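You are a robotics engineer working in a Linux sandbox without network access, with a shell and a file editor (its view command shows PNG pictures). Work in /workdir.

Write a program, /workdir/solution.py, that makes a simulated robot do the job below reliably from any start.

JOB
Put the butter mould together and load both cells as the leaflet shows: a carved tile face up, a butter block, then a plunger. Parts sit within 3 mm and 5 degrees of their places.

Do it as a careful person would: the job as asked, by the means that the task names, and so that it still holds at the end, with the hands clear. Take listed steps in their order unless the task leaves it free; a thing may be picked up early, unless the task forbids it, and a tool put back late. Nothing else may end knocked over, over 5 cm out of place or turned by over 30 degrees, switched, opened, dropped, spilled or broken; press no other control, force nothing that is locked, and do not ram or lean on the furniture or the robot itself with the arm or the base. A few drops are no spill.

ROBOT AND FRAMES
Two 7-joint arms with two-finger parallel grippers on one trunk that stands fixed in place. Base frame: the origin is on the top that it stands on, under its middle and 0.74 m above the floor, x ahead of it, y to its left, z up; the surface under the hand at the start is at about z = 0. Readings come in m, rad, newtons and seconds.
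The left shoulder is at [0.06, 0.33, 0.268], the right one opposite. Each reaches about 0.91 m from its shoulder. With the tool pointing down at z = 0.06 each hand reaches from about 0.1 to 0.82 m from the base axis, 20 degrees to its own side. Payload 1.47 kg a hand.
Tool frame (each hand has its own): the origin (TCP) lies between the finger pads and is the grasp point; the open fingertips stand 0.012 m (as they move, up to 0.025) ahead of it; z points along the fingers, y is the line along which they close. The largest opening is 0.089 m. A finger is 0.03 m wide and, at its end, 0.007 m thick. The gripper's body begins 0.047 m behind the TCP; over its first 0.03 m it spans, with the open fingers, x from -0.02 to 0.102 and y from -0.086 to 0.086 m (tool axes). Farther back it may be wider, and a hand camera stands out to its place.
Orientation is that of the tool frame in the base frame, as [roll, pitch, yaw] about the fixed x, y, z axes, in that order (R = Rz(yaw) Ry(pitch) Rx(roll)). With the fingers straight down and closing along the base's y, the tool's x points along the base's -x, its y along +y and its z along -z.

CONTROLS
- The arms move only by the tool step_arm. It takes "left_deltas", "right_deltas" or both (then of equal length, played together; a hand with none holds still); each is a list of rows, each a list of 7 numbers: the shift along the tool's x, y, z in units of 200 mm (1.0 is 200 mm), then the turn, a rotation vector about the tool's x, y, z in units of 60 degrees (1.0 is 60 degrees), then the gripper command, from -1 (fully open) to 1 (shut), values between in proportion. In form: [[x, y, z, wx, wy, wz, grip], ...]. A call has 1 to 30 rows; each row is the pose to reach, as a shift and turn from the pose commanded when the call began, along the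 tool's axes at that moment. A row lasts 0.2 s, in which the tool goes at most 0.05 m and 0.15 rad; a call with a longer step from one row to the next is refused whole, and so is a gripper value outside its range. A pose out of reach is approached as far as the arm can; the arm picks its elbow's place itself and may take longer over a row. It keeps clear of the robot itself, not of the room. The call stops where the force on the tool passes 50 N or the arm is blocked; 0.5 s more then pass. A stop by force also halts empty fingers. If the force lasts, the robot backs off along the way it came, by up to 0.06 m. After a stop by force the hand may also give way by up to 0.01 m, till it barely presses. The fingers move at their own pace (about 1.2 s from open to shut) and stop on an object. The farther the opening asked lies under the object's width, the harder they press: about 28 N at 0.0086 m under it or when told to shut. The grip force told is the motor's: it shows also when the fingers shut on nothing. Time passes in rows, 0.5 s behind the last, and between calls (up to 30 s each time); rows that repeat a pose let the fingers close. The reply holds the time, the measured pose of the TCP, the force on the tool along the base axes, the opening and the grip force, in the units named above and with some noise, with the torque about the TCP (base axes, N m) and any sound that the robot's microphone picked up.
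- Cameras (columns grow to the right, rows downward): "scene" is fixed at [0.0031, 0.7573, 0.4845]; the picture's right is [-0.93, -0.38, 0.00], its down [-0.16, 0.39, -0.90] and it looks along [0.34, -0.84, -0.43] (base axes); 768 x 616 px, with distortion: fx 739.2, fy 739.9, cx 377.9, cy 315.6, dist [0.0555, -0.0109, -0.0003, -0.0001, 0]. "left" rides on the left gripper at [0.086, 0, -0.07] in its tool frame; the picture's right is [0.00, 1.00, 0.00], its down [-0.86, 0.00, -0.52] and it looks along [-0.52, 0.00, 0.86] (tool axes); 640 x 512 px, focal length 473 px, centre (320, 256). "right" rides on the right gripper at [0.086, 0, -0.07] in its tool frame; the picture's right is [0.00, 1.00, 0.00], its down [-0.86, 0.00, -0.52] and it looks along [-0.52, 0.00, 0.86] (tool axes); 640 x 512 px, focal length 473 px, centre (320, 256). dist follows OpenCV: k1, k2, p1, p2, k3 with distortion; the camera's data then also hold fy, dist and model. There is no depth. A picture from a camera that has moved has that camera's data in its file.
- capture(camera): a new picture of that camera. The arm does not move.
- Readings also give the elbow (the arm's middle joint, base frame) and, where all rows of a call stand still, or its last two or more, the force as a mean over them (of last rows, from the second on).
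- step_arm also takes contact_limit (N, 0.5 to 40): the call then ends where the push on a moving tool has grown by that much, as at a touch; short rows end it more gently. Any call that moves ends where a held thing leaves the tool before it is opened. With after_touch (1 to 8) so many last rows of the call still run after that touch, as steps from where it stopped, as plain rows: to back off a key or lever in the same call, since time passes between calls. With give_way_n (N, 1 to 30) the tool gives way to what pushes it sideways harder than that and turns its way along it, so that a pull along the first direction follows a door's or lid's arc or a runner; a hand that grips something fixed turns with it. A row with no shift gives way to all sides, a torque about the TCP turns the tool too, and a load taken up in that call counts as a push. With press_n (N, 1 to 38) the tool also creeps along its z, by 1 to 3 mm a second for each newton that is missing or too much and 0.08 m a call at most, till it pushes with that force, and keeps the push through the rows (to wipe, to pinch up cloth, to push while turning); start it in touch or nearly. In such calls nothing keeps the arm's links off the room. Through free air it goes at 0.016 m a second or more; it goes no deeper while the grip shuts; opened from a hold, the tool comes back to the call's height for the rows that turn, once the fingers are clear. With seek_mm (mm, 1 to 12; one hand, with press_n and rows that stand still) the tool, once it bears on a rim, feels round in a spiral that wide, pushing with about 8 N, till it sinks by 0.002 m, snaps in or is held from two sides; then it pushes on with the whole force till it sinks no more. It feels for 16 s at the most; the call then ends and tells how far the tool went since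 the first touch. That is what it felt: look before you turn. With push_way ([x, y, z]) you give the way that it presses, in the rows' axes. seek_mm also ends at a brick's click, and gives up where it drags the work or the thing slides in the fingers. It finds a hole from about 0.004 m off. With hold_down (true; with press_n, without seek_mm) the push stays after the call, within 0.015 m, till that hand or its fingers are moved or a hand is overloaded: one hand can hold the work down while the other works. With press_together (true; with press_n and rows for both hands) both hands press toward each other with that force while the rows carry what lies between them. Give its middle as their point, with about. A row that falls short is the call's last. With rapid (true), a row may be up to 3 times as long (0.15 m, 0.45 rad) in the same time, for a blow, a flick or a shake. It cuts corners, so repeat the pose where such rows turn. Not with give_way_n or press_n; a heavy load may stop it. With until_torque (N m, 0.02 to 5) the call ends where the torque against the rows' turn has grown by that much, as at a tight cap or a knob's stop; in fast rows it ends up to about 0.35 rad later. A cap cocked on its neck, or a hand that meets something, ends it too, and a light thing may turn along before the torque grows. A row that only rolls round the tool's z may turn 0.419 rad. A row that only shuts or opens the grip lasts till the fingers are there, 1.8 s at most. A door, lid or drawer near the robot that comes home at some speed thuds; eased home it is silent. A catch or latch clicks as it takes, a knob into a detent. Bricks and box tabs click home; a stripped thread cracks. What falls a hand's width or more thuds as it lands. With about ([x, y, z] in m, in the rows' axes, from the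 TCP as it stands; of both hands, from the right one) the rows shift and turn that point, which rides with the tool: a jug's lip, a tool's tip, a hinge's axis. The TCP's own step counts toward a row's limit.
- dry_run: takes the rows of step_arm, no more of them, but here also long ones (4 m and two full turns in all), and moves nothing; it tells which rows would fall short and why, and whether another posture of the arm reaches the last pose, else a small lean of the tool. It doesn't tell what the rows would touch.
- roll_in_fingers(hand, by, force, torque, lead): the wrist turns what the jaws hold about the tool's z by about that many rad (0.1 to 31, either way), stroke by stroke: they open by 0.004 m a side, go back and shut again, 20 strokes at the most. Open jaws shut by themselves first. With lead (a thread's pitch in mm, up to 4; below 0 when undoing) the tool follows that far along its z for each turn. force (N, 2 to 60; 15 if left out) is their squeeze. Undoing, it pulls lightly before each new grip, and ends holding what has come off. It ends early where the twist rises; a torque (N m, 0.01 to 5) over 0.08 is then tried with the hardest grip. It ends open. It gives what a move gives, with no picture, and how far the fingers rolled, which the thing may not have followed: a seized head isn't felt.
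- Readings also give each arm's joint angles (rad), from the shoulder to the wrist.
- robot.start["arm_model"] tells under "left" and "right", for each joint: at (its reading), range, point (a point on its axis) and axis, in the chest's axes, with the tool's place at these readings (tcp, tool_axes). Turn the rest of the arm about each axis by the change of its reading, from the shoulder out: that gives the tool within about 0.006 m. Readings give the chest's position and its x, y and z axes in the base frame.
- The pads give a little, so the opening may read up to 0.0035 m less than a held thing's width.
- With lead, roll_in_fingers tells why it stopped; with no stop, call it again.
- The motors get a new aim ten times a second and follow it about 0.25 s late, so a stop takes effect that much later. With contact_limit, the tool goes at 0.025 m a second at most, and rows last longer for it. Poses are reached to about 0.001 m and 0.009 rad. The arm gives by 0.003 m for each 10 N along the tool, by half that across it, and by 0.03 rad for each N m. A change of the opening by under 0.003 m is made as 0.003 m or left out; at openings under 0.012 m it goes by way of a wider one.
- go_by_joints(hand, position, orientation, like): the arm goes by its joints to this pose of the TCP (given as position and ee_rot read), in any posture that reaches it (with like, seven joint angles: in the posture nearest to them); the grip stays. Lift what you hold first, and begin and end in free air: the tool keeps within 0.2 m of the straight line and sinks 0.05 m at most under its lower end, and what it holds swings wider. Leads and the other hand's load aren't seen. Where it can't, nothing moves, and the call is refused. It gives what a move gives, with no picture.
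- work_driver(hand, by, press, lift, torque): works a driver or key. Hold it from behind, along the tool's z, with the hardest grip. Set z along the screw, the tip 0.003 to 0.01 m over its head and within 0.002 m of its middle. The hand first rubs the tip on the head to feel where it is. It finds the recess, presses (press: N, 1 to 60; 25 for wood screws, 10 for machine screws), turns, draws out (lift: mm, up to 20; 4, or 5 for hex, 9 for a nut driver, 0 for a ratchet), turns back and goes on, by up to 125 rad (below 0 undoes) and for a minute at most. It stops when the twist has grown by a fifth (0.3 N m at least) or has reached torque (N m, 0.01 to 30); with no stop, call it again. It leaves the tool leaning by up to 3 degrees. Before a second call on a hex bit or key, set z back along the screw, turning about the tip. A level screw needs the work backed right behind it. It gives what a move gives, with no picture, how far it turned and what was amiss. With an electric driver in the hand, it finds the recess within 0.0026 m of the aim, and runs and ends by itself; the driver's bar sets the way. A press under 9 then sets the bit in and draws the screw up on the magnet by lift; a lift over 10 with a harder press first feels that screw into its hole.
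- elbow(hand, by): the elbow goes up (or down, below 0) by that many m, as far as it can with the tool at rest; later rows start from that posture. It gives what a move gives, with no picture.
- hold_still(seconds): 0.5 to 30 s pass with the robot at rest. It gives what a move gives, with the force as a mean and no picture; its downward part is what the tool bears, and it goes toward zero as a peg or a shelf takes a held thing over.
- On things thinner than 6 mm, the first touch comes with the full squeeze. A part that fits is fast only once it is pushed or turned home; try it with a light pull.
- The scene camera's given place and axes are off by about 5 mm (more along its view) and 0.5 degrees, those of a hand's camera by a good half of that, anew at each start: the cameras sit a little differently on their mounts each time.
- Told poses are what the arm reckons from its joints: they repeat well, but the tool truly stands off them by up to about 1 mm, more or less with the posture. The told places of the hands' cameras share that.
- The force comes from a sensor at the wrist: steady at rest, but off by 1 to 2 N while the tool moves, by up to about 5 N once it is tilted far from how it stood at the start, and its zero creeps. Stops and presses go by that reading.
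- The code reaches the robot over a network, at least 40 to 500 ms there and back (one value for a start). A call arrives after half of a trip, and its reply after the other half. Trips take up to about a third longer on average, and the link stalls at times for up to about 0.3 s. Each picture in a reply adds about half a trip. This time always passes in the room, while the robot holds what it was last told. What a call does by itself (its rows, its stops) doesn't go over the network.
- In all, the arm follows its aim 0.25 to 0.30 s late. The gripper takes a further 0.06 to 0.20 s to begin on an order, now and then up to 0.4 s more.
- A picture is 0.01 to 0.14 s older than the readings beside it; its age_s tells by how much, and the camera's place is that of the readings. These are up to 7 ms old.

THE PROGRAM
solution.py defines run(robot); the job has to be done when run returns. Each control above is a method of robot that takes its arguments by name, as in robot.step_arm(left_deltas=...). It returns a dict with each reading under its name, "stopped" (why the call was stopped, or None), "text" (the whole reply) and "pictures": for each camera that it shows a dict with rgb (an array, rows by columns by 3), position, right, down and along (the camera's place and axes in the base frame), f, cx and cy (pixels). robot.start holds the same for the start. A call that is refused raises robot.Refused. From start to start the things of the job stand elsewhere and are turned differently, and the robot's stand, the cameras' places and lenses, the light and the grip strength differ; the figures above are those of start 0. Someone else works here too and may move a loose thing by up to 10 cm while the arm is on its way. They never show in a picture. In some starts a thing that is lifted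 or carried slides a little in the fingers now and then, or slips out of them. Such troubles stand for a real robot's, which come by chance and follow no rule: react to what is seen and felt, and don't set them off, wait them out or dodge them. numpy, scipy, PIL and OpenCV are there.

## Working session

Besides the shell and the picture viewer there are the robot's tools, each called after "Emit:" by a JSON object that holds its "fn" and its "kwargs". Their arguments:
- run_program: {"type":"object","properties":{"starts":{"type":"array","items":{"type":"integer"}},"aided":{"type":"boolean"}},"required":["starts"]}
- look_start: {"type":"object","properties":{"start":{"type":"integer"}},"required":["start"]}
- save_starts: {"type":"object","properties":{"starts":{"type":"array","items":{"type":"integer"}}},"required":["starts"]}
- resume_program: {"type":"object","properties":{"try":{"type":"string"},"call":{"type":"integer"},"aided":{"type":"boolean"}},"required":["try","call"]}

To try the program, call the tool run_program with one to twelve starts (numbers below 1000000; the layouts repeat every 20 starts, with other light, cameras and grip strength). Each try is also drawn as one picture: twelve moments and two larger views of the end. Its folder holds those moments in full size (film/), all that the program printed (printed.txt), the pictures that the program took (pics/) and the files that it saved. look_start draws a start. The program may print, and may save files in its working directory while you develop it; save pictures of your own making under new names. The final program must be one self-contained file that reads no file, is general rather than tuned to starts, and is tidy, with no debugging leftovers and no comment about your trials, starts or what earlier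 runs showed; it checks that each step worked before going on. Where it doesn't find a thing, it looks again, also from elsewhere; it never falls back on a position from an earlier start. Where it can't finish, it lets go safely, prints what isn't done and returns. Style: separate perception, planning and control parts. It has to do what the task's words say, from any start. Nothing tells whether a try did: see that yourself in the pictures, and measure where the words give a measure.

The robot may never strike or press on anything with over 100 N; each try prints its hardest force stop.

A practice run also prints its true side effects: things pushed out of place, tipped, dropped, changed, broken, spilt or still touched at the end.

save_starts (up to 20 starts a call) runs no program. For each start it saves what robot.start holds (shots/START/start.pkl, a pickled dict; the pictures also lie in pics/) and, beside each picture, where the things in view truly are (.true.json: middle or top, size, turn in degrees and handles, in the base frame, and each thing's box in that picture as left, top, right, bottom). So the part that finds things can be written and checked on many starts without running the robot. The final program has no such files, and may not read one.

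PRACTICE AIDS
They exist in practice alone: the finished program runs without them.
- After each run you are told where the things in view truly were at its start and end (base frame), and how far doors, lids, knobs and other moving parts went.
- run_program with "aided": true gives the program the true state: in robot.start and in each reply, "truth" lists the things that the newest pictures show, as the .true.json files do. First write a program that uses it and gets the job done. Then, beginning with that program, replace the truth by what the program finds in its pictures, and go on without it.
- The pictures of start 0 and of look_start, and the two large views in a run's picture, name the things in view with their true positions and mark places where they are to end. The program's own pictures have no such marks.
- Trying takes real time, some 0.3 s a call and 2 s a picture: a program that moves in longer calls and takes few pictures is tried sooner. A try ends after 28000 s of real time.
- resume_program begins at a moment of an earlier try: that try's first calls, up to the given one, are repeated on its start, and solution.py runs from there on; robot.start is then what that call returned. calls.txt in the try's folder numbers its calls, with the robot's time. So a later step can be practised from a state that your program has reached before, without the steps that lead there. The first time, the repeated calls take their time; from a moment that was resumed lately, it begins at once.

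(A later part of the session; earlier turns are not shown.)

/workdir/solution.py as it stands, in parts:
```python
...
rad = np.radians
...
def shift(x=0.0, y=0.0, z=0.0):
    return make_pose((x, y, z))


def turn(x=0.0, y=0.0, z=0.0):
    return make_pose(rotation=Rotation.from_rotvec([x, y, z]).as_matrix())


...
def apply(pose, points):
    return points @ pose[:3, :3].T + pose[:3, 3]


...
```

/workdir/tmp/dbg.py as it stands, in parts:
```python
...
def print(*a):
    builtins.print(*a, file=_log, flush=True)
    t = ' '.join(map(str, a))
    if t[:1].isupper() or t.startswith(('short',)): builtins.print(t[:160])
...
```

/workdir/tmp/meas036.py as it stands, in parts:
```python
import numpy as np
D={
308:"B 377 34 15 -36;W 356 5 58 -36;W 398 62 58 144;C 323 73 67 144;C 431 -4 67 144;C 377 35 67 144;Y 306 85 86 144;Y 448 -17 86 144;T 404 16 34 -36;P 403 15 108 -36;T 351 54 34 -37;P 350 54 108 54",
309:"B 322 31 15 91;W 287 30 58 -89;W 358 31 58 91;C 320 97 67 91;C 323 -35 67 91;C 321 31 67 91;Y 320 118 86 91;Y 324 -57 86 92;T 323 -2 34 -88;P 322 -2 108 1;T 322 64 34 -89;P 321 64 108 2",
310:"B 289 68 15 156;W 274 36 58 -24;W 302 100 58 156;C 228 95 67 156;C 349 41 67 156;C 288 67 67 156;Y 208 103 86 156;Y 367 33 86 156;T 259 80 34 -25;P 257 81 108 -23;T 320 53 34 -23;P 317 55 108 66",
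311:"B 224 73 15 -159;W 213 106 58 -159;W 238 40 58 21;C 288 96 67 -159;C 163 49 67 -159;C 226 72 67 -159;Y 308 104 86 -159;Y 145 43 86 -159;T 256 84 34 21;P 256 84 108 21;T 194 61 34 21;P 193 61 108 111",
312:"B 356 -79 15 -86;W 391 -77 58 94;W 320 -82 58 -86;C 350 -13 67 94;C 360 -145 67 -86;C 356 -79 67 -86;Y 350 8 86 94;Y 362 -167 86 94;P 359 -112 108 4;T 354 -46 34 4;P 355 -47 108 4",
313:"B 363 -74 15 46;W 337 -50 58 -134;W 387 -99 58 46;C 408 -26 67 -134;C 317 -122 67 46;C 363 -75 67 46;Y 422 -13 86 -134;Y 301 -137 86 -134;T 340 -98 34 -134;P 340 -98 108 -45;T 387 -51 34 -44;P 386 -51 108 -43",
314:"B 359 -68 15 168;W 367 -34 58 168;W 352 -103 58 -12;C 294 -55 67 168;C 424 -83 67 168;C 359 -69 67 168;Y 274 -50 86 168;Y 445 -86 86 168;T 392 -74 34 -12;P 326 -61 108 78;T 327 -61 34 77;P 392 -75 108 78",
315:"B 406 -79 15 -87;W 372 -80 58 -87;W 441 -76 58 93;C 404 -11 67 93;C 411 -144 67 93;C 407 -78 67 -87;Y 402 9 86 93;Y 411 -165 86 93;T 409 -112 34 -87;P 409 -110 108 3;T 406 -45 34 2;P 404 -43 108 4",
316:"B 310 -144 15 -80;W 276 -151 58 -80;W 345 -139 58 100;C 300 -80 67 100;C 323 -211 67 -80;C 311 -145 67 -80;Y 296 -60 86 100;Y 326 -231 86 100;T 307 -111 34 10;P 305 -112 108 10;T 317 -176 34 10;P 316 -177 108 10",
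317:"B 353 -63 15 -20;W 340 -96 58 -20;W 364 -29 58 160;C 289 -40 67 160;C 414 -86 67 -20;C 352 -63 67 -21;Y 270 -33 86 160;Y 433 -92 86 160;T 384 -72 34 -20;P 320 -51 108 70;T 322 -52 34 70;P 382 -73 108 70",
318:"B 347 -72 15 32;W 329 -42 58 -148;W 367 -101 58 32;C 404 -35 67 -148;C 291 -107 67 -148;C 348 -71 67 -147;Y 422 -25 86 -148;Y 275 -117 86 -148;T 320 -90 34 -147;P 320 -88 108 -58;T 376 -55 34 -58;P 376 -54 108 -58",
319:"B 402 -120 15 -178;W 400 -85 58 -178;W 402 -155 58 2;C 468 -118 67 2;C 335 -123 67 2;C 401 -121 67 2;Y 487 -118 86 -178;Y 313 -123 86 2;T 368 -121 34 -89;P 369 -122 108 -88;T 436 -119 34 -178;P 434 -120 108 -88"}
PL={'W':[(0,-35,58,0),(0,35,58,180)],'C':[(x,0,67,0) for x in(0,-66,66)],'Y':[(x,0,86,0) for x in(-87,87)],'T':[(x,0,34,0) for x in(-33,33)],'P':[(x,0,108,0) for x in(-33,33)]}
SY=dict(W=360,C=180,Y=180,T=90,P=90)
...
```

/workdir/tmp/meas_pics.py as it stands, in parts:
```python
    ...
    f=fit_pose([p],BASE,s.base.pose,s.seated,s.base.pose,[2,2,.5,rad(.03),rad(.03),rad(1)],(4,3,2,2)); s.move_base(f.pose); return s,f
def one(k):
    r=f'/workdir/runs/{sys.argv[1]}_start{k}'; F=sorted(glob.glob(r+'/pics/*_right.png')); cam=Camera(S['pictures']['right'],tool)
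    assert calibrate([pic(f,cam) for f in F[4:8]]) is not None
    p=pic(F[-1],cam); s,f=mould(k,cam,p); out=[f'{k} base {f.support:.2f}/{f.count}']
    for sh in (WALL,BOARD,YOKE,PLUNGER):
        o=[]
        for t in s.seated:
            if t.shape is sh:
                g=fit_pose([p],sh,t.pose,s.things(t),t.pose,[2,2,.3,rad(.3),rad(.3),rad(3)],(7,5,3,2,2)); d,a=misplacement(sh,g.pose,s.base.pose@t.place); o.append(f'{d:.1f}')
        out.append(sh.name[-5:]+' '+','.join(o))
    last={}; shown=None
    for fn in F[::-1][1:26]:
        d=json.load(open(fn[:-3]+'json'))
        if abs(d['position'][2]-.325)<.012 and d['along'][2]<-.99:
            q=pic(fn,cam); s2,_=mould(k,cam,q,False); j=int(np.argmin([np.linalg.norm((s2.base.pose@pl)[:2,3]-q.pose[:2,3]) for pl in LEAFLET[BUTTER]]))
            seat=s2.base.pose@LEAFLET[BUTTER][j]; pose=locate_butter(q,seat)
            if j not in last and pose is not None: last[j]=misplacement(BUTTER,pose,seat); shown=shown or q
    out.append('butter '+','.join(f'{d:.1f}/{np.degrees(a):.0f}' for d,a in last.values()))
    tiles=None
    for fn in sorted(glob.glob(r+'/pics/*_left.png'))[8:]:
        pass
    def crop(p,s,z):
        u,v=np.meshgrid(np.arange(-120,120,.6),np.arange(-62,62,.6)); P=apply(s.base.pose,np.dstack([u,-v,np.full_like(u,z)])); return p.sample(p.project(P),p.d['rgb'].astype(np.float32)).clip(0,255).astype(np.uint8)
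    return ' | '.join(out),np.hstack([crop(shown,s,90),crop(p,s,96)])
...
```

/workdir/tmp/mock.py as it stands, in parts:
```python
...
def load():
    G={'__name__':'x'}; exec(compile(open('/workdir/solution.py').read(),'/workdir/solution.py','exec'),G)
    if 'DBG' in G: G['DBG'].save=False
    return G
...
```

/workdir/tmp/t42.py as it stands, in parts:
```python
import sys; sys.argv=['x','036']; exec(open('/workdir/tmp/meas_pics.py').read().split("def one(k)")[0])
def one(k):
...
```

```bash
cd /workdir && python3 - <<'E'
src=open('tmp/meas036.py').read()
tail=src[src.index("PL={"):]
D='''import numpy as np
D={
320:"B 394 -105 15 12;W 388 -71 58 -169;W 401 -140 58 12;C 459 -93 67 11;C 329 -120 67 11;C 395 -106 67 11;Y 481 -88 86 -169;Y 310 -122 86 -169;T 362 -110 34 -169;P 363 -112 108 -79;T 426 -99 34 -169;P 427 -99 108 -78",
321:"B 328 44 15 14;W 319 77 58 -166;W 336 9 58 14;C 392 58 67 -166;C 263 27 67 -166;C 327 43 67 14;Y 411 63 86 -166;Y 242 22 86 -166;T 297 35 34 14;P 295 36 108 104;T 360 51 34 103;P 360 50 108 -76",
322:"B 368 -63 15 -18;W 358 -97 58 -18;W 379 -30 58 162;C 306 -42 67 163;C 432 -82 67 163;C 368 -63 67 -17;Y 287 -36 86 163;Y 452 -89 86 163;T 399 -71 34 -18;P 400 -73 108 72;T 338 -52 34 -18;P 337 -53 108 72",
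323:"B 331 -80 15 -164;W 322 -45 58 -164;W 341 -113 58 16;C 395 -61 67 -164;C 267 -97 67 16;C 331 -80 67 16;Y 416 -56 86 -164;Y 249 -103 86 -164;T 299 -88 34 -165;P 299 -88 108 -74;T 363 -70 34 -74;P 363 -70 108 -74",
324:"B 354 -51 15 -11;W 348 -86 58 -11;W 361 -16 58 169;C 290 -38 67 169;C 420 -63 67 169;C 355 -51 67 -11;Y 270 -35 86 169;Y 441 -67 86 169;T 388 -56 34 -12;P 388 -58 108 79;T 323 -44 34 79;P 323 -45 108 79",
325:"B 259 97 15 -172;W 253 132 58 -172;W 262 62 58 8;C 324 106 67 -172;C 192 87 67 -172;C 258 96 67 -172;Y 343 108 86 -172;Y 171 86 86 -172;T 292 103 34 8;P 290 101 108 8;T 226 93 34 -173;P 224 93 108 98",
326:"B 321 37 15 -76;W 287 27 58 -77;W 355 44 58 104;C 306 101 67 104;C 336 -29 67 103;C 322 36 67 103;Y 300 120 86 103;Y 342 -49 86 104;T 314 70 34 -76;P 313 68 108 14;T 330 5 34 -77;P 329 4 108 14",
327:"B 266 -41 15 -163;W 255 -8 58 -163;W 276 -75 58 17;C 328 -21 67 -163;C 202 -60 67 17;C 266 -41 67 18;Y 349 -16 86 -163;Y 182 -67 86 -163;T 236 -51 34 17;P 234 -51 108 -73;T 297 -32 34 -163;P 297 -31 108 -73",
330:"B 289 67 15 156;W 275 34 58 -24;W 304 99 58 156;C 229 93 67 156;C 350 38 67 156;C 289 66 67 156;Y 210 102 86 156;Y 370 30 86 156;T 259 80 34 -24;P 259 80 108 -24;T 319 53 34 -24;P 320 53 108 65",
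335:"B 406 -79 15 -87;W 371 -81 58 -87;W 441 -78 58 93;C 402 -13 67 93;C 409 -145 67 93;C 406 -79 67 -87;Y 402 8 86 93;Y 410 -166 86 93;T 407 -112 34 -88;P 408 -112 108 3;T 403 -46 34 -88;P 405 -46 108 3",
337:"B 353 -64 15 -20;W 342 -96 58 -20;W 366 -31 58 160;C 292 -40 67 160;C 416 -86 67 -21;C 354 -63 67 -21;Y 273 -33 86 160;Y 436 -93 86 159;T 384 -74 34 -20;P 323 -52 108 69;T 322 -51 34 70;P 384 -75 108 70",
348:"B 377 34 15 -35;W 358 4 58 -35;W 398 62 58 145;C 324 71 67 145;C 431 -5 67 145;C 378 34 67 145;Y 306 84 86 145;Y 449 -17 86 145;T 404 14 34 -36;P 404 14 108 55;T 350 52 34 -35;P 350 53 108 55"}
'''
open('tmp/meas037.py','w').write(D+tail)
E
python3 tmp/meas037.py; timeout 500 python3 tmp/meas_pics.py 037; ls runs | tail -15
```

```text
320 Wx2 1.3mm/1deg Cx3 1.8mm/1deg Yx2 2.2mm/1deg Tx2 1.9mm/1deg Px2 1.3mm/1deg
321 Wx2 1.1mm/0deg Cx3 2.0mm/0deg Yx2 2.5mm/0deg Tx2 1.4mm/1deg Px2 2.0mm/0deg
322 Wx2 1.1mm/0deg Cx3 1.9mm/1deg Yx2 1.7mm/1deg Tx2 2.2mm/0deg Px2 0.6mm/0deg
323 Wx2 1.5mm/0deg Cx3 1.3mm/0deg Yx2 1.9mm/0deg Tx2 1.1mm/1deg Px2 1.1mm/0deg
324 Wx2 0.9mm/0deg Cx3 1.4mm/0deg Yx2 1.7mm/0deg Tx2 2.1mm/1deg Px2 1.8mm/0deg
325 Wx2 1.9mm/0deg Cx3 1.8mm/0deg Yx2 2.4mm/0deg Tx2 1.4mm/1deg Px2 2.4mm/0deg
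326 Wx2 1.5mm/1deg Cx3 2.2mm/1deg Yx2 1.6mm/1deg Tx2 1.4mm/1deg Px2 1.0mm/0deg
327 Wx2 0.9mm/0deg Cx3 1.3mm/1deg Yx2 1.0mm/0deg Tx2 1.6mm/0deg Px2 0.7mm/0deg
330 Wx2 1.1mm/0deg Cx3 2.3mm/0deg Yx2 2.2mm/0deg Tx2 0.6mm/0deg Px2 1.0mm/1deg
335 Wx2 0.8mm/0deg Cx3 0.6mm/0deg Yx2 0.6mm/0deg Tx2 1.3mm/1deg Px2 0.7mm/0deg
337 Wx2 1.3mm/0deg Cx3 1.8mm/1deg Yx2 2.1mm/1deg Tx2 1.7mm/0deg Px2 1.2mm/1deg
348 Wx2 1.7mm/0deg Cx3 1.4mm/0deg Yx2 1.3mm/0deg Tx2 1.1mm/1deg Px2 1.1mm/0deg
320 base 1.00/139 |  wall 0.5,1.0 | board 1.3,0.9,0.9 | yoke 1.0,1.6 | unger 0.6,0.5 | butter 0.8/0,0.2/0
321 base 0.95/141 |  wall 1.0,0.9 | board 1.1,0.9,1.2 | yoke 1.7,1.5 | unger 1.0,1.8 | butter 0.4/1,1.3/0
322 base 0.92/140 |  wall 1.0,0.9 | board 0.4,0.8,1.1 | yoke 1.6,1.4 | unger 0.3,0.6 | butter 0.4/0,1.3/0
323 base 0.97/141 |  wall 0.9,0.9 | board 0.5,1.2,0.9 | yoke 2.0,1.6 | unger 0.7,0.7 | butter 1.0/0,0.4/0
324 base 0.93/141 |  wall 0.6,0.5 | board 0.7,0.3,0.6 | yoke 0.7,1.6 | unger 0.2,1.3 | butter 0.5/0,1.4/0
325 base 0.97/139 |  wall 1.1,1.0 | board 1.1,0.7,1.2 | yoke 1.6,1.8 | unger 0.7,0.7 | butter 0.6/0,0.7/0
326 base 0.92/140 |  wall 1.2,1.4 | board 0.8,0.9,1.2 | yoke 1.0,1.8 | unger 0.5,1.3 | butter 0.6/1,1.2/3
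327 base 0.99/136 |  wall 1.5,0.8 | board 1.3,1.6,1.7 | yoke 0.4,1.3 | unger 1.8,1.1 | butter 0.5/0,1.4/0
330 base 0.94/141 |  wall 1.0,1.1 | board 0.9,1.6,0.8 | yoke 1.9,1.1 | unger 0.9,0.4 | butter 1.2/0,1.2/2
335 base 1.00/141 |  wall 0.7,1.1 | board 0.6,0.6,0.8 | yoke 0.4,1.0 | unger 0.4,0.9 | butter 1.4/1,1.0/1
337 base 0.87/140 |  wall 1.0,0.9 | board 0.6,0.6,1.1 | yoke 1.5,1.7 | unger 0.5,0.5 | butter 0.5/0,0.6/0
348 base 0.93/141 |  wall 1.0,1.0 | board 0.3,0.5,0.3 | yoke 0.1,0.9 | unger 0.7,0.9 | butter 0.6/1,0.9/1
036_start317
036_start318
036_start319
037_start320
037_start321
037_start322
037_start323
037_start324
037_start325
037_start326
037_start327
037_start330
037_start335
037_start337
037_start348
```

View /workdir/tmp/m1.png

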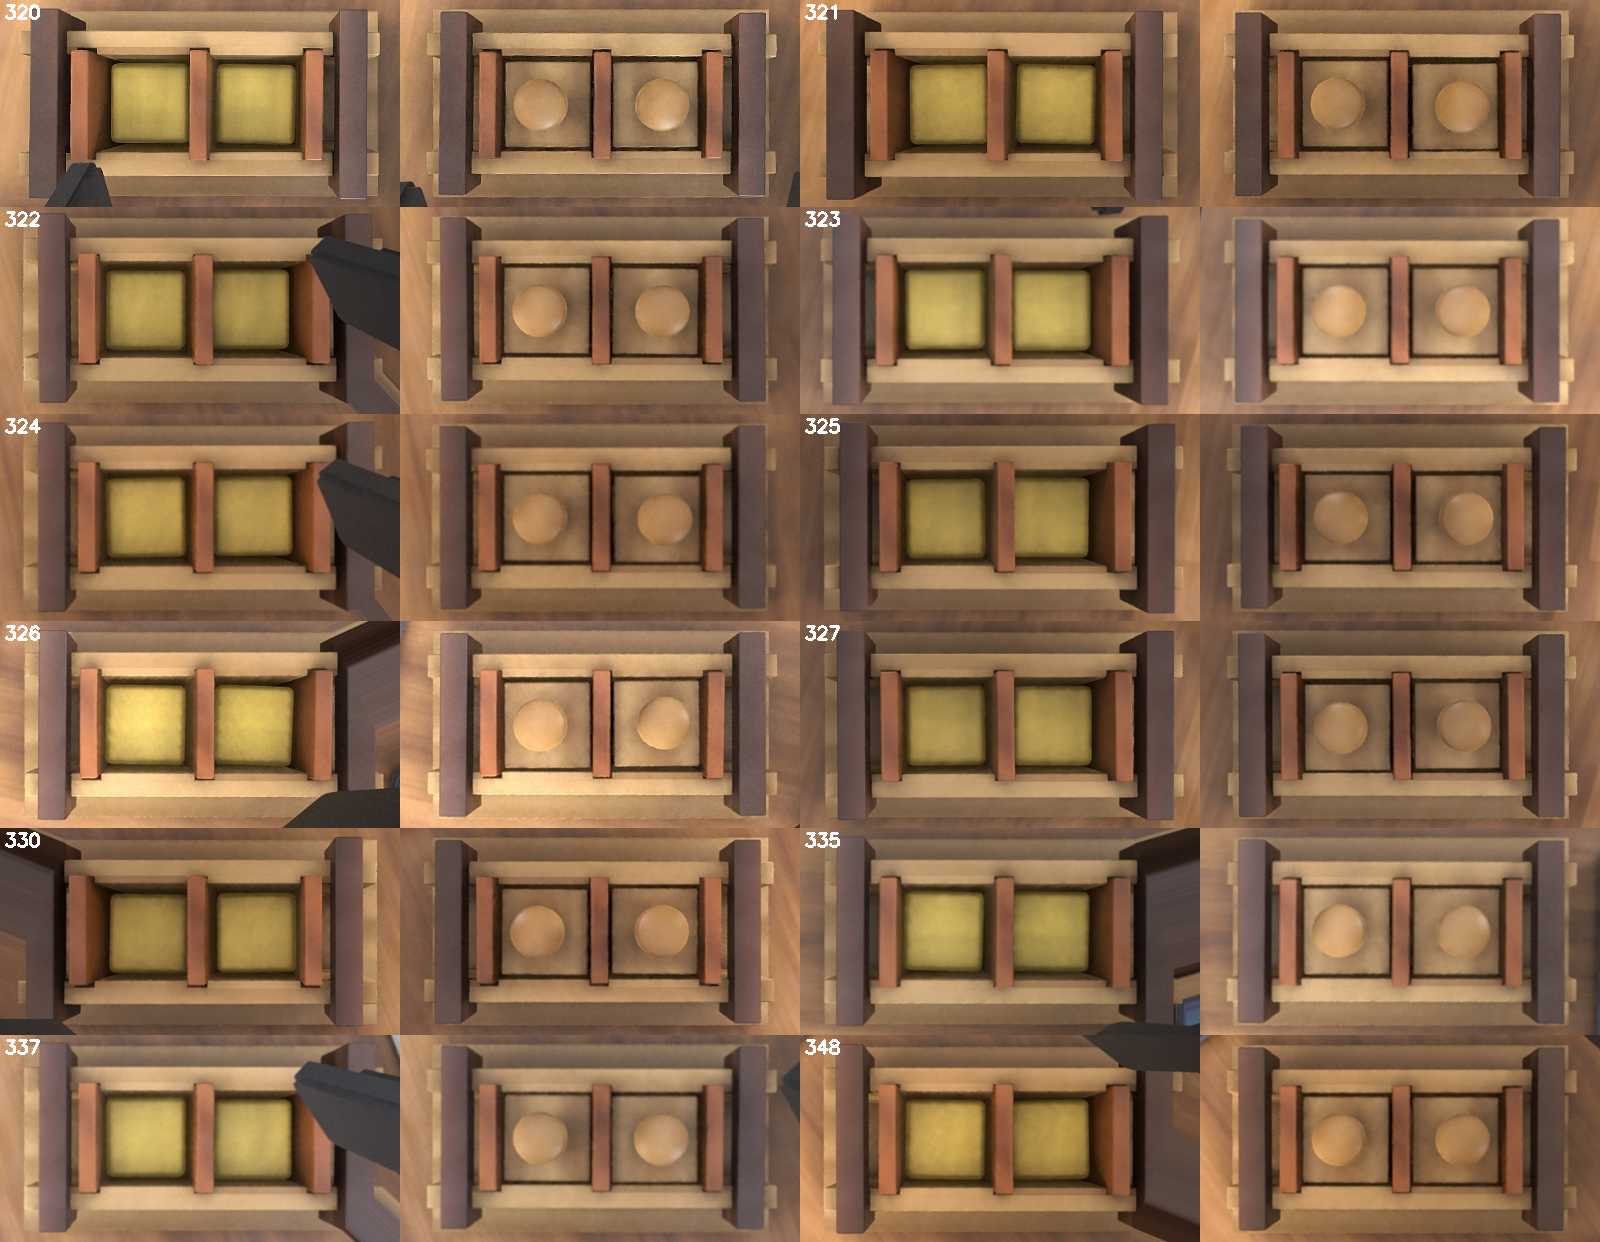

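```bash
cd /workdir && ls runs/037_start320 runs/037_start320/pics | head -150; cat runs/037_start320/printed.txt; grep -n "^def \|^class \|^# " solution.py
```

```text
runs/037_start320:
calls.txt
film
film.png
pics
printed.txt
solution.py

runs/037_start320/pics:
000_left.json
000_left.png
000_right.json
000_right.png
000_scene.json
000_scene.png
002_left.json
002_left.png
005_left.json
005_left.png
007_left.json
007_left.png
011_right.json
011_right.png
014_right.json
014_right.png
016_right.json
016_right.png
020_right.json
020_right.png
023_right.json
023_right.png
025_right.json
025_right.png
028_right.json
028_right.png
032_left.json
032_left.png
034_left.json
034_left.png
037_left.json
037_left.png
039_left.json
039_left.png
045_right.json
045_right.png
048_right.json
048_right.png
052_right.json
052_right.png
057_right.json
057_right.png
065_right.json
065_right.png
070_right.json
070_right.png
073_right.json
073_right.png
077_right.json
077_right.png
082_right.json
082_right.png
088_right.json
088_right.png
094_left.json
094_left.png
097_left.json
097_left.png
105_left.json
105_left.png
112_left.json
112_left.png
115_left.json
115_left.png
119_left.json
119_left.png
126_left.json
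126_left.png
144_left.json
144_left.png
147_left.json
147_left.png
150_left.json
150_left.png
157_left.json
157_left.png
165_left.json
165_left.png
168_left.json
168_left.png
172_left.json
172_left.png
178_left.json
178_left.png
201_left.json
201_left.png
205_left.json
205_left.png
208_left.json
208_left.png
215_left.json
215_left.png
229_left.json
229_left.png
232_left.json
232_left.png
235_left.json
235_left.png
242_left.json
242_left.png
255_left.json
255_left.png
258_left.json
258_left.png
261_left.json
261_left.png
268_left.json
268_left.png
285_left.json
285_left.png
290_right.json
290_right.png
293_right.json
293_right.png
300_right.json
300_right.png
311_right.json
311_right.png
314_right.json
314_right.png
320_right.json
320_right.png
329_right.json
329_right.png
331_right.json
331_right.png
340_right.json
340_right.png
343_right.json
343_right.png
352_right.json
352_right.png
356_right.json
356_right.png
360_right.json
360_right.png
366_right.json
366_right.png
373_right.json
373_right.png
377_right.json
The mould is put together and both cells are loaded.
18:# ------------------------------------------------------------------ geometry
20:def make_pose(position=(0, 0, 0), rotation=None):
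28:def shift(x=0.0, y=0.0, z=0.0):
32:def turn(x=0.0, y=0.0, z=0.0):
36:def from_twist(twist):
40:def to_twist(pose):
44:def inverse(pose):
48:def apply(pose, points):
52:def wrap(angle, period=2 * np.pi):
56:def yaw_of(pose):
60:def tilt_of(pose):
64:def box(x, y, z):
70:def rays_hit(origin, points, boxes, margin):
80:def outer_edges(boxes):
103:def box_distance(points, boxes):
109:def fill_boxes(boxes, spacing):
118:# ------------------------------------------------------------------- the kit
120:class Shape:
166:def mirrored(boxes, axis):
190:# The leaflet's steps in order: each kind of part with its places in the frame of the base.
199:def lookalikes(shape, pose):
206:def misplacement(shape, pose, place):
213:def is_placed(shape, pose, place, tolerance=3.0):
218:class Thing:
240:def fingertip_reach(opening):
245:def finger_boxes(opening):
252:# ---------------------------------------------------------------- perception
254:def camera_pose(data):
259:def chroma(rgb):
265:class Camera:
280:class Picture:
361:class Fit:
371:def fit_pose(pictures, shape, pose, others, frame, spread, reaches, calibrate=False):
420:def fit_resting(pictures, shape, pose, others, play=8.0, **options):
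426:def edge_field(image, faint):
433:def sweep_plane(picture, shape, floor, most, cell=1.5):
476:def sweep_space(pictures, shape, floor, most, cell=2.5, layer=5.0):
524:def overlap(a, b):
532:def likeness(picture, shape, fit, others):
538:def candidates(pictures, shape, known, count):
555:def likeliest(things, wanted):
565:def detect(pictures, wanted, known):
574:def fit_lying(pictures, shape, pose, others, play=8.0, **options):
580:def detect_fallen(pictures, shape, known, floor, guesses):
598:def calibrate(pictures):
623:def edge_scores(picture, shape, poses, blur):
640:def fit_held(picture, shape, in_hand, others, knocked):
669:def shows_carving(picture, pose):
678:def locate_butter(picture, seat):
697:class Scene:
846:# ------------------------------------------------------------------ planning
853:def hand_pose(position, heading, lean=0.0):
858:def heading_of(pose):
862:def viewpoint(camera, target, distance, heading, slant):
869:class Linkage:
901:class Handling:
931:def hand_boxes(opening):
936:def hand_points(opening):
941:def clearance(points, things):
947:def fingertip_height(hand, opening):
951:def strain(arm, hand):
961:class Grasp:
970:def fitting_grasps(shape, leans=rad([0, 6, 12, 18, 24, -6, -12, -18]), slides=(0,)):
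981:def lifting_grasps(thing):
1008:def choose_taking_grasp(shape, giving, opening):
1018:def can_be_taken_over(shape, grasp):
1024:def meeting_poses(shape, spot, left, right):
1035:def seatings(shape, place, in_hand):
1041:def grasp_cost(arm, arms, thing, grasp, place):
1060:def choose_grasp(arms, thing, place, others):
1079:def approach_of(thing, hand, outward):
1087:def choose_touch(arm, thing, opening):
1097:def choose_pinch(arm, seat):
1104:def aim_for(shape, seat, in_hand, nudge):
1110:def seat_for(scene, shape, place):
1121:# ------------------------------------------------------------------- control
1123:class Arm:
1322:# ------------------------------------------------------------------- the job
1324:class Trouble(Exception):
1332:class Load:
1356:class Job:
1824:def run(robot):
```

```bash
cd /workdir && cat > tmp/tiles_up.py <<'E'
import sys; sys.argv=['x','037']
exec(open('/workdir/tmp/meas_pics.py').read().split("def one(k):")[0])
def one(k):
    r=f'/workdir/runs/037_start{k}'
    b=np.array(G['D'][k].split(';')[0][1:].split(),float); B=shift(b[0],b[1])@turn(z=rad(b[3]))
    u,v=np.meshgrid(np.arange(-75,75,.4),np.arange(-40,40,.4)); P=apply(B,np.dstack([u,-v,np.full_like(u,38)]))
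    out=[]
    for fn in sorted(glob.glob(r+'/pics/*_left.png')+glob.glob(r+'/pics/*_right.png')):
        d=json.load(open(fn[:-3]+'json')); pos=1000*np.array(d['position'])
        if d['along'][2]>-.9: continue
        ax=np.array([d['right'],d['down'],d['along']]); Q=(P-pos)@ax.T
        if Q[...,2].min()<50: continue
        px=Q[...,:2]/Q[...,2:]*d['f']+[d['cx'],d['cy']]
        if px.min()<0 or px[...,0].max()>639 or px[...,1].max()>511: continue
        if np.linalg.norm(pos[:2]-b[:2])>70: continue
        im=cv2.remap(np.array(Image.open(fn).convert('RGB')),px[...,0].astype('f'),px[...,1].astype('f'),cv2.INTER_LINEAR)
        out.append((os.path.basename(fn),im))
    return out
import os
rows=[]
for k in G['D']:
    o=one(k); print(k,[n[:5] for n,_ in o])
    pickle.dump(o,open(f'/workdir/tmp/tu_{k}.pkl','wb'))
    rows.append(np.hstack([cv2.putText(cv2.resize(im,(150,80),interpolation=cv2.INTER_AREA),f'{k}/{n[:3]}',(2,12),0,.4,(255,255,255),1) for n,im in o[:12]]+[np.zeros((80,150,3),np.uint8)]*max(0,12-len(o))))
Image.fromarray(np.vstack(rows)).save('/workdir/tmp/m2.png')
E
python3 tmp/tiles_up.py; grep -n "#" solution.py | grep -iv "^[0-9]*:# ---" | head -60
```

```text
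320 ['016_r', '028_r', '039_l', '329_r', '331_r', '340_r', '343_r', '352_r', '397_r']
321 ['007_l', '026_r', '038_l', '382_r', '384_r', '394_r', '396_r', '443_r']
322 ['026_r', '038_l', '351_r', '353_r', '363_r', '365_r', '375_r', '422_r']
323 ['016_r', '026_r', '038_l', '327_r', '329_r', '338_r', '340_r', '350_r', '398_r']
324 ['026_r', '038_l', '364_r', '366_r', '368_r', '378_r', '425_r']
325 ['028_r', '040_l', '366_r', '368_r', '378_r', '380_r', '389_r', '440_r']
326 ['007_l', '026_r', '038_l', '425_r', '427_r', '436_r', '438_r', '448_r', '494_r']
327 ['026_r', '038_l', '323_r', '325_r', '335_r', '337_r', '347_r', '398_r']
330 ['007_l', '026_r', '039_l', '451_r', '453_r', '455_r', '465_r', '515_r']
335 ['028_r', '039_l', '342_r', '344_r', '346_r', '409_r']
337 ['015_r', '025_r', '037_l', '267_l', '277_l', '396_r', '398_r', '408_r', '410_r', '420_r', '469_r']
348 ['007_l', '026_r', '038_l', '371_r', '373_r', '383_r', '385_r', '395_r', '442_r']
190:# The leaflet's steps in order: each kind of part with its places in the frame of the base.
1367:    # Getting about
1400:    # Looking
1482:    # Picking
1648:    # Fitting
```

View /workdir/tmp/m2.png

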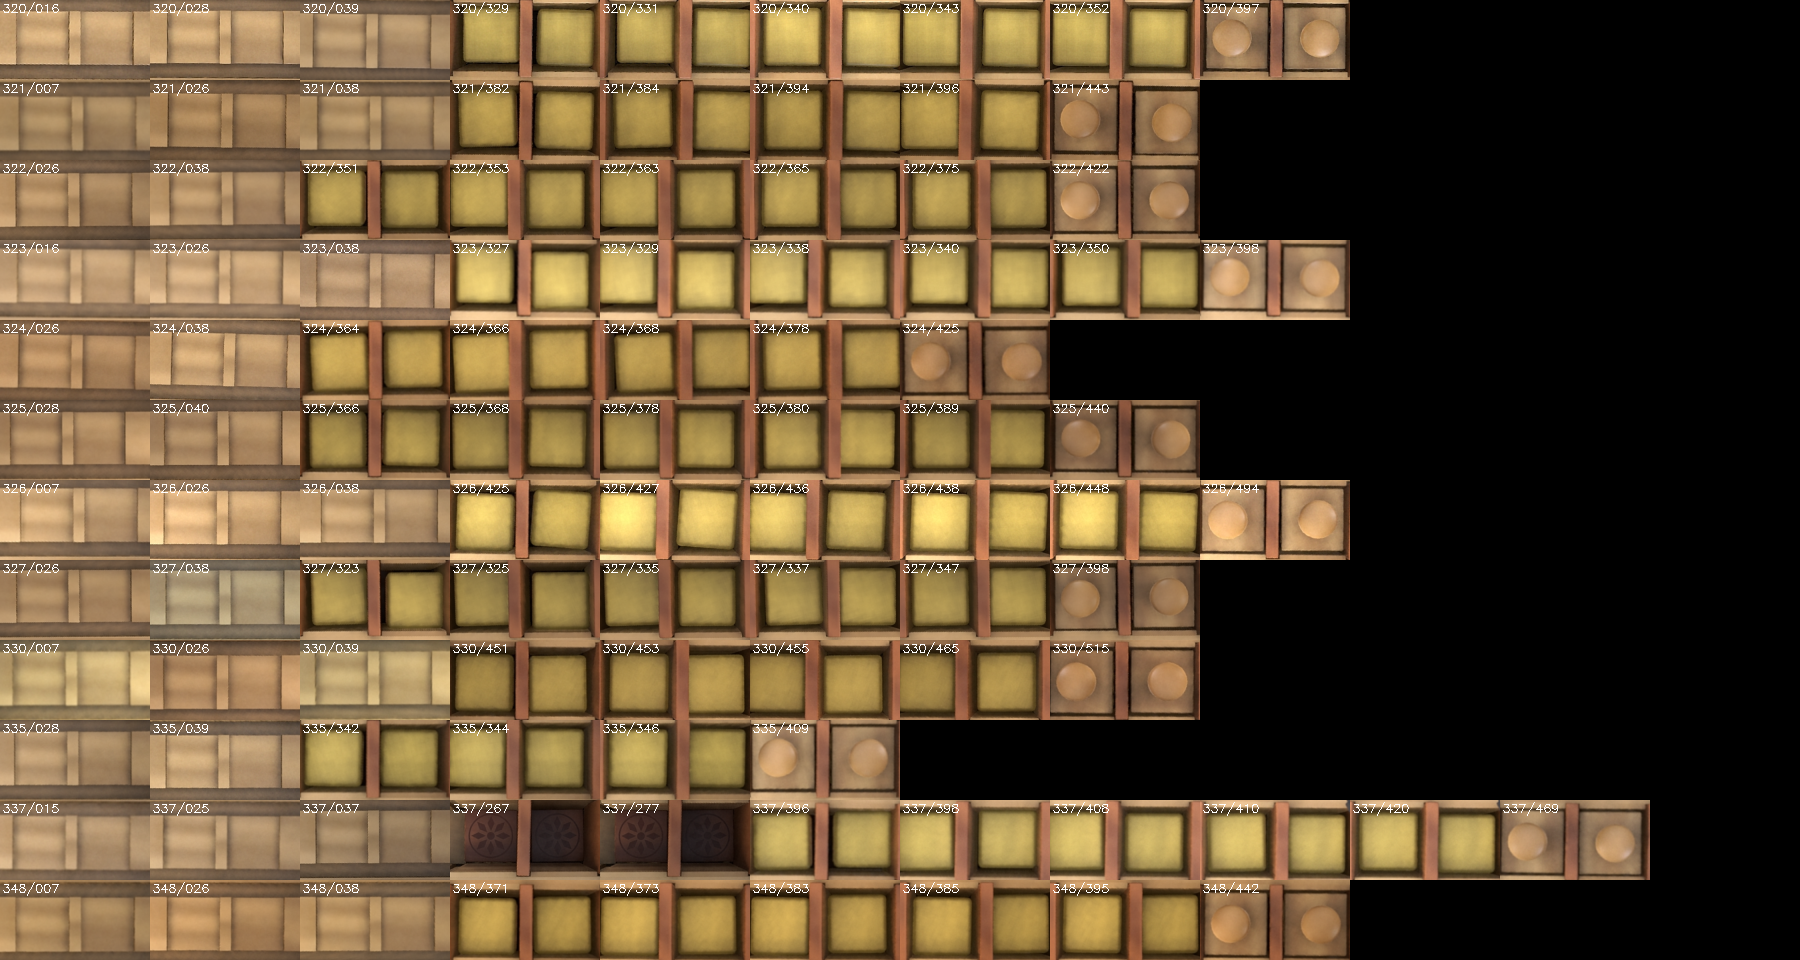

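```bash
cd /workdir && cat > tmp/tiles_up2.py <<'E'
import sys,os; sys.argv=['x','037']
exec(open('/workdir/tmp/meas_pics.py').read().split("def one(k):")[0])
def one(k):
    r=f'/workdir/runs/037_start{k}'
    b=np.array(G['D'][k].split(';')[0][1:].split(),float); B=shift(b[0],b[1])@turn(z=rad(b[3]))
    u,v=np.meshgrid(np.arange(-68,68,.35),np.arange(-32,32,.35)); P=apply(B,np.dstack([u,-v,np.full_like(u,38)]))
    out=[]
    for fn in sorted(glob.glob(r+'/pics/*_left.png')+glob.glob(r+'/pics/*_right.png')):
        d=json.load(open(fn[:-3]+'json')); pos=1000*np.array(d['position'])
        ax=np.array([d['right'],d['down'],d['along']]); Q=(P-pos)@ax.T
        if Q[...,2].min()<50: continue
        px=Q[...,:2]/Q[...,2:]*d['f']+[d['cx'],d['cy']]
        if px.min()<0 or px[...,0].max()>639 or px[...,1].max()>511: continue
        im=cv2.remap(np.array(Image.open(fn).convert('RGB')),px[...,0].astype('f'),px[...,1].astype('f'),cv2.INTER_LINEAR)
        g=im.astype(float).mean(2); h,w=g.shape
        cells=[g[h//2-55:h//2+55,c-55:c+55] for c in (w//2-94,w//2+94)]
        n=int(os.path.basename(fn)[:3])
        out.append((max(np.percentile(c,90) for c in cells),n,im))
    out=[o for o in out if 55<o[1]<260]
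    return sorted(sorted(out,key=lambda o:o[0])[:14],key=lambda o:o[1])[:4]
rows=[]
for k in G['D']:
    o=one(k)
    I=[cv2.putText((255*(im/255.)**.6).astype(np.uint8),f'{k}/{n}',(2,14),0,.5,(255,255,255),1) for _,n,im in o]
    I+= [I[0]*0]*(4-len(I)); rows.append(np.hstack(I))
Image.fromarray(np.vstack(rows[:6])).save('/workdir/tmp/m2.png'); Image.fromarray(np.vstack(rows[6:])).save('/workdir/tmp/m3.png')
E
python3 tmp/tiles_up2.py
```

```text
(no output)
```

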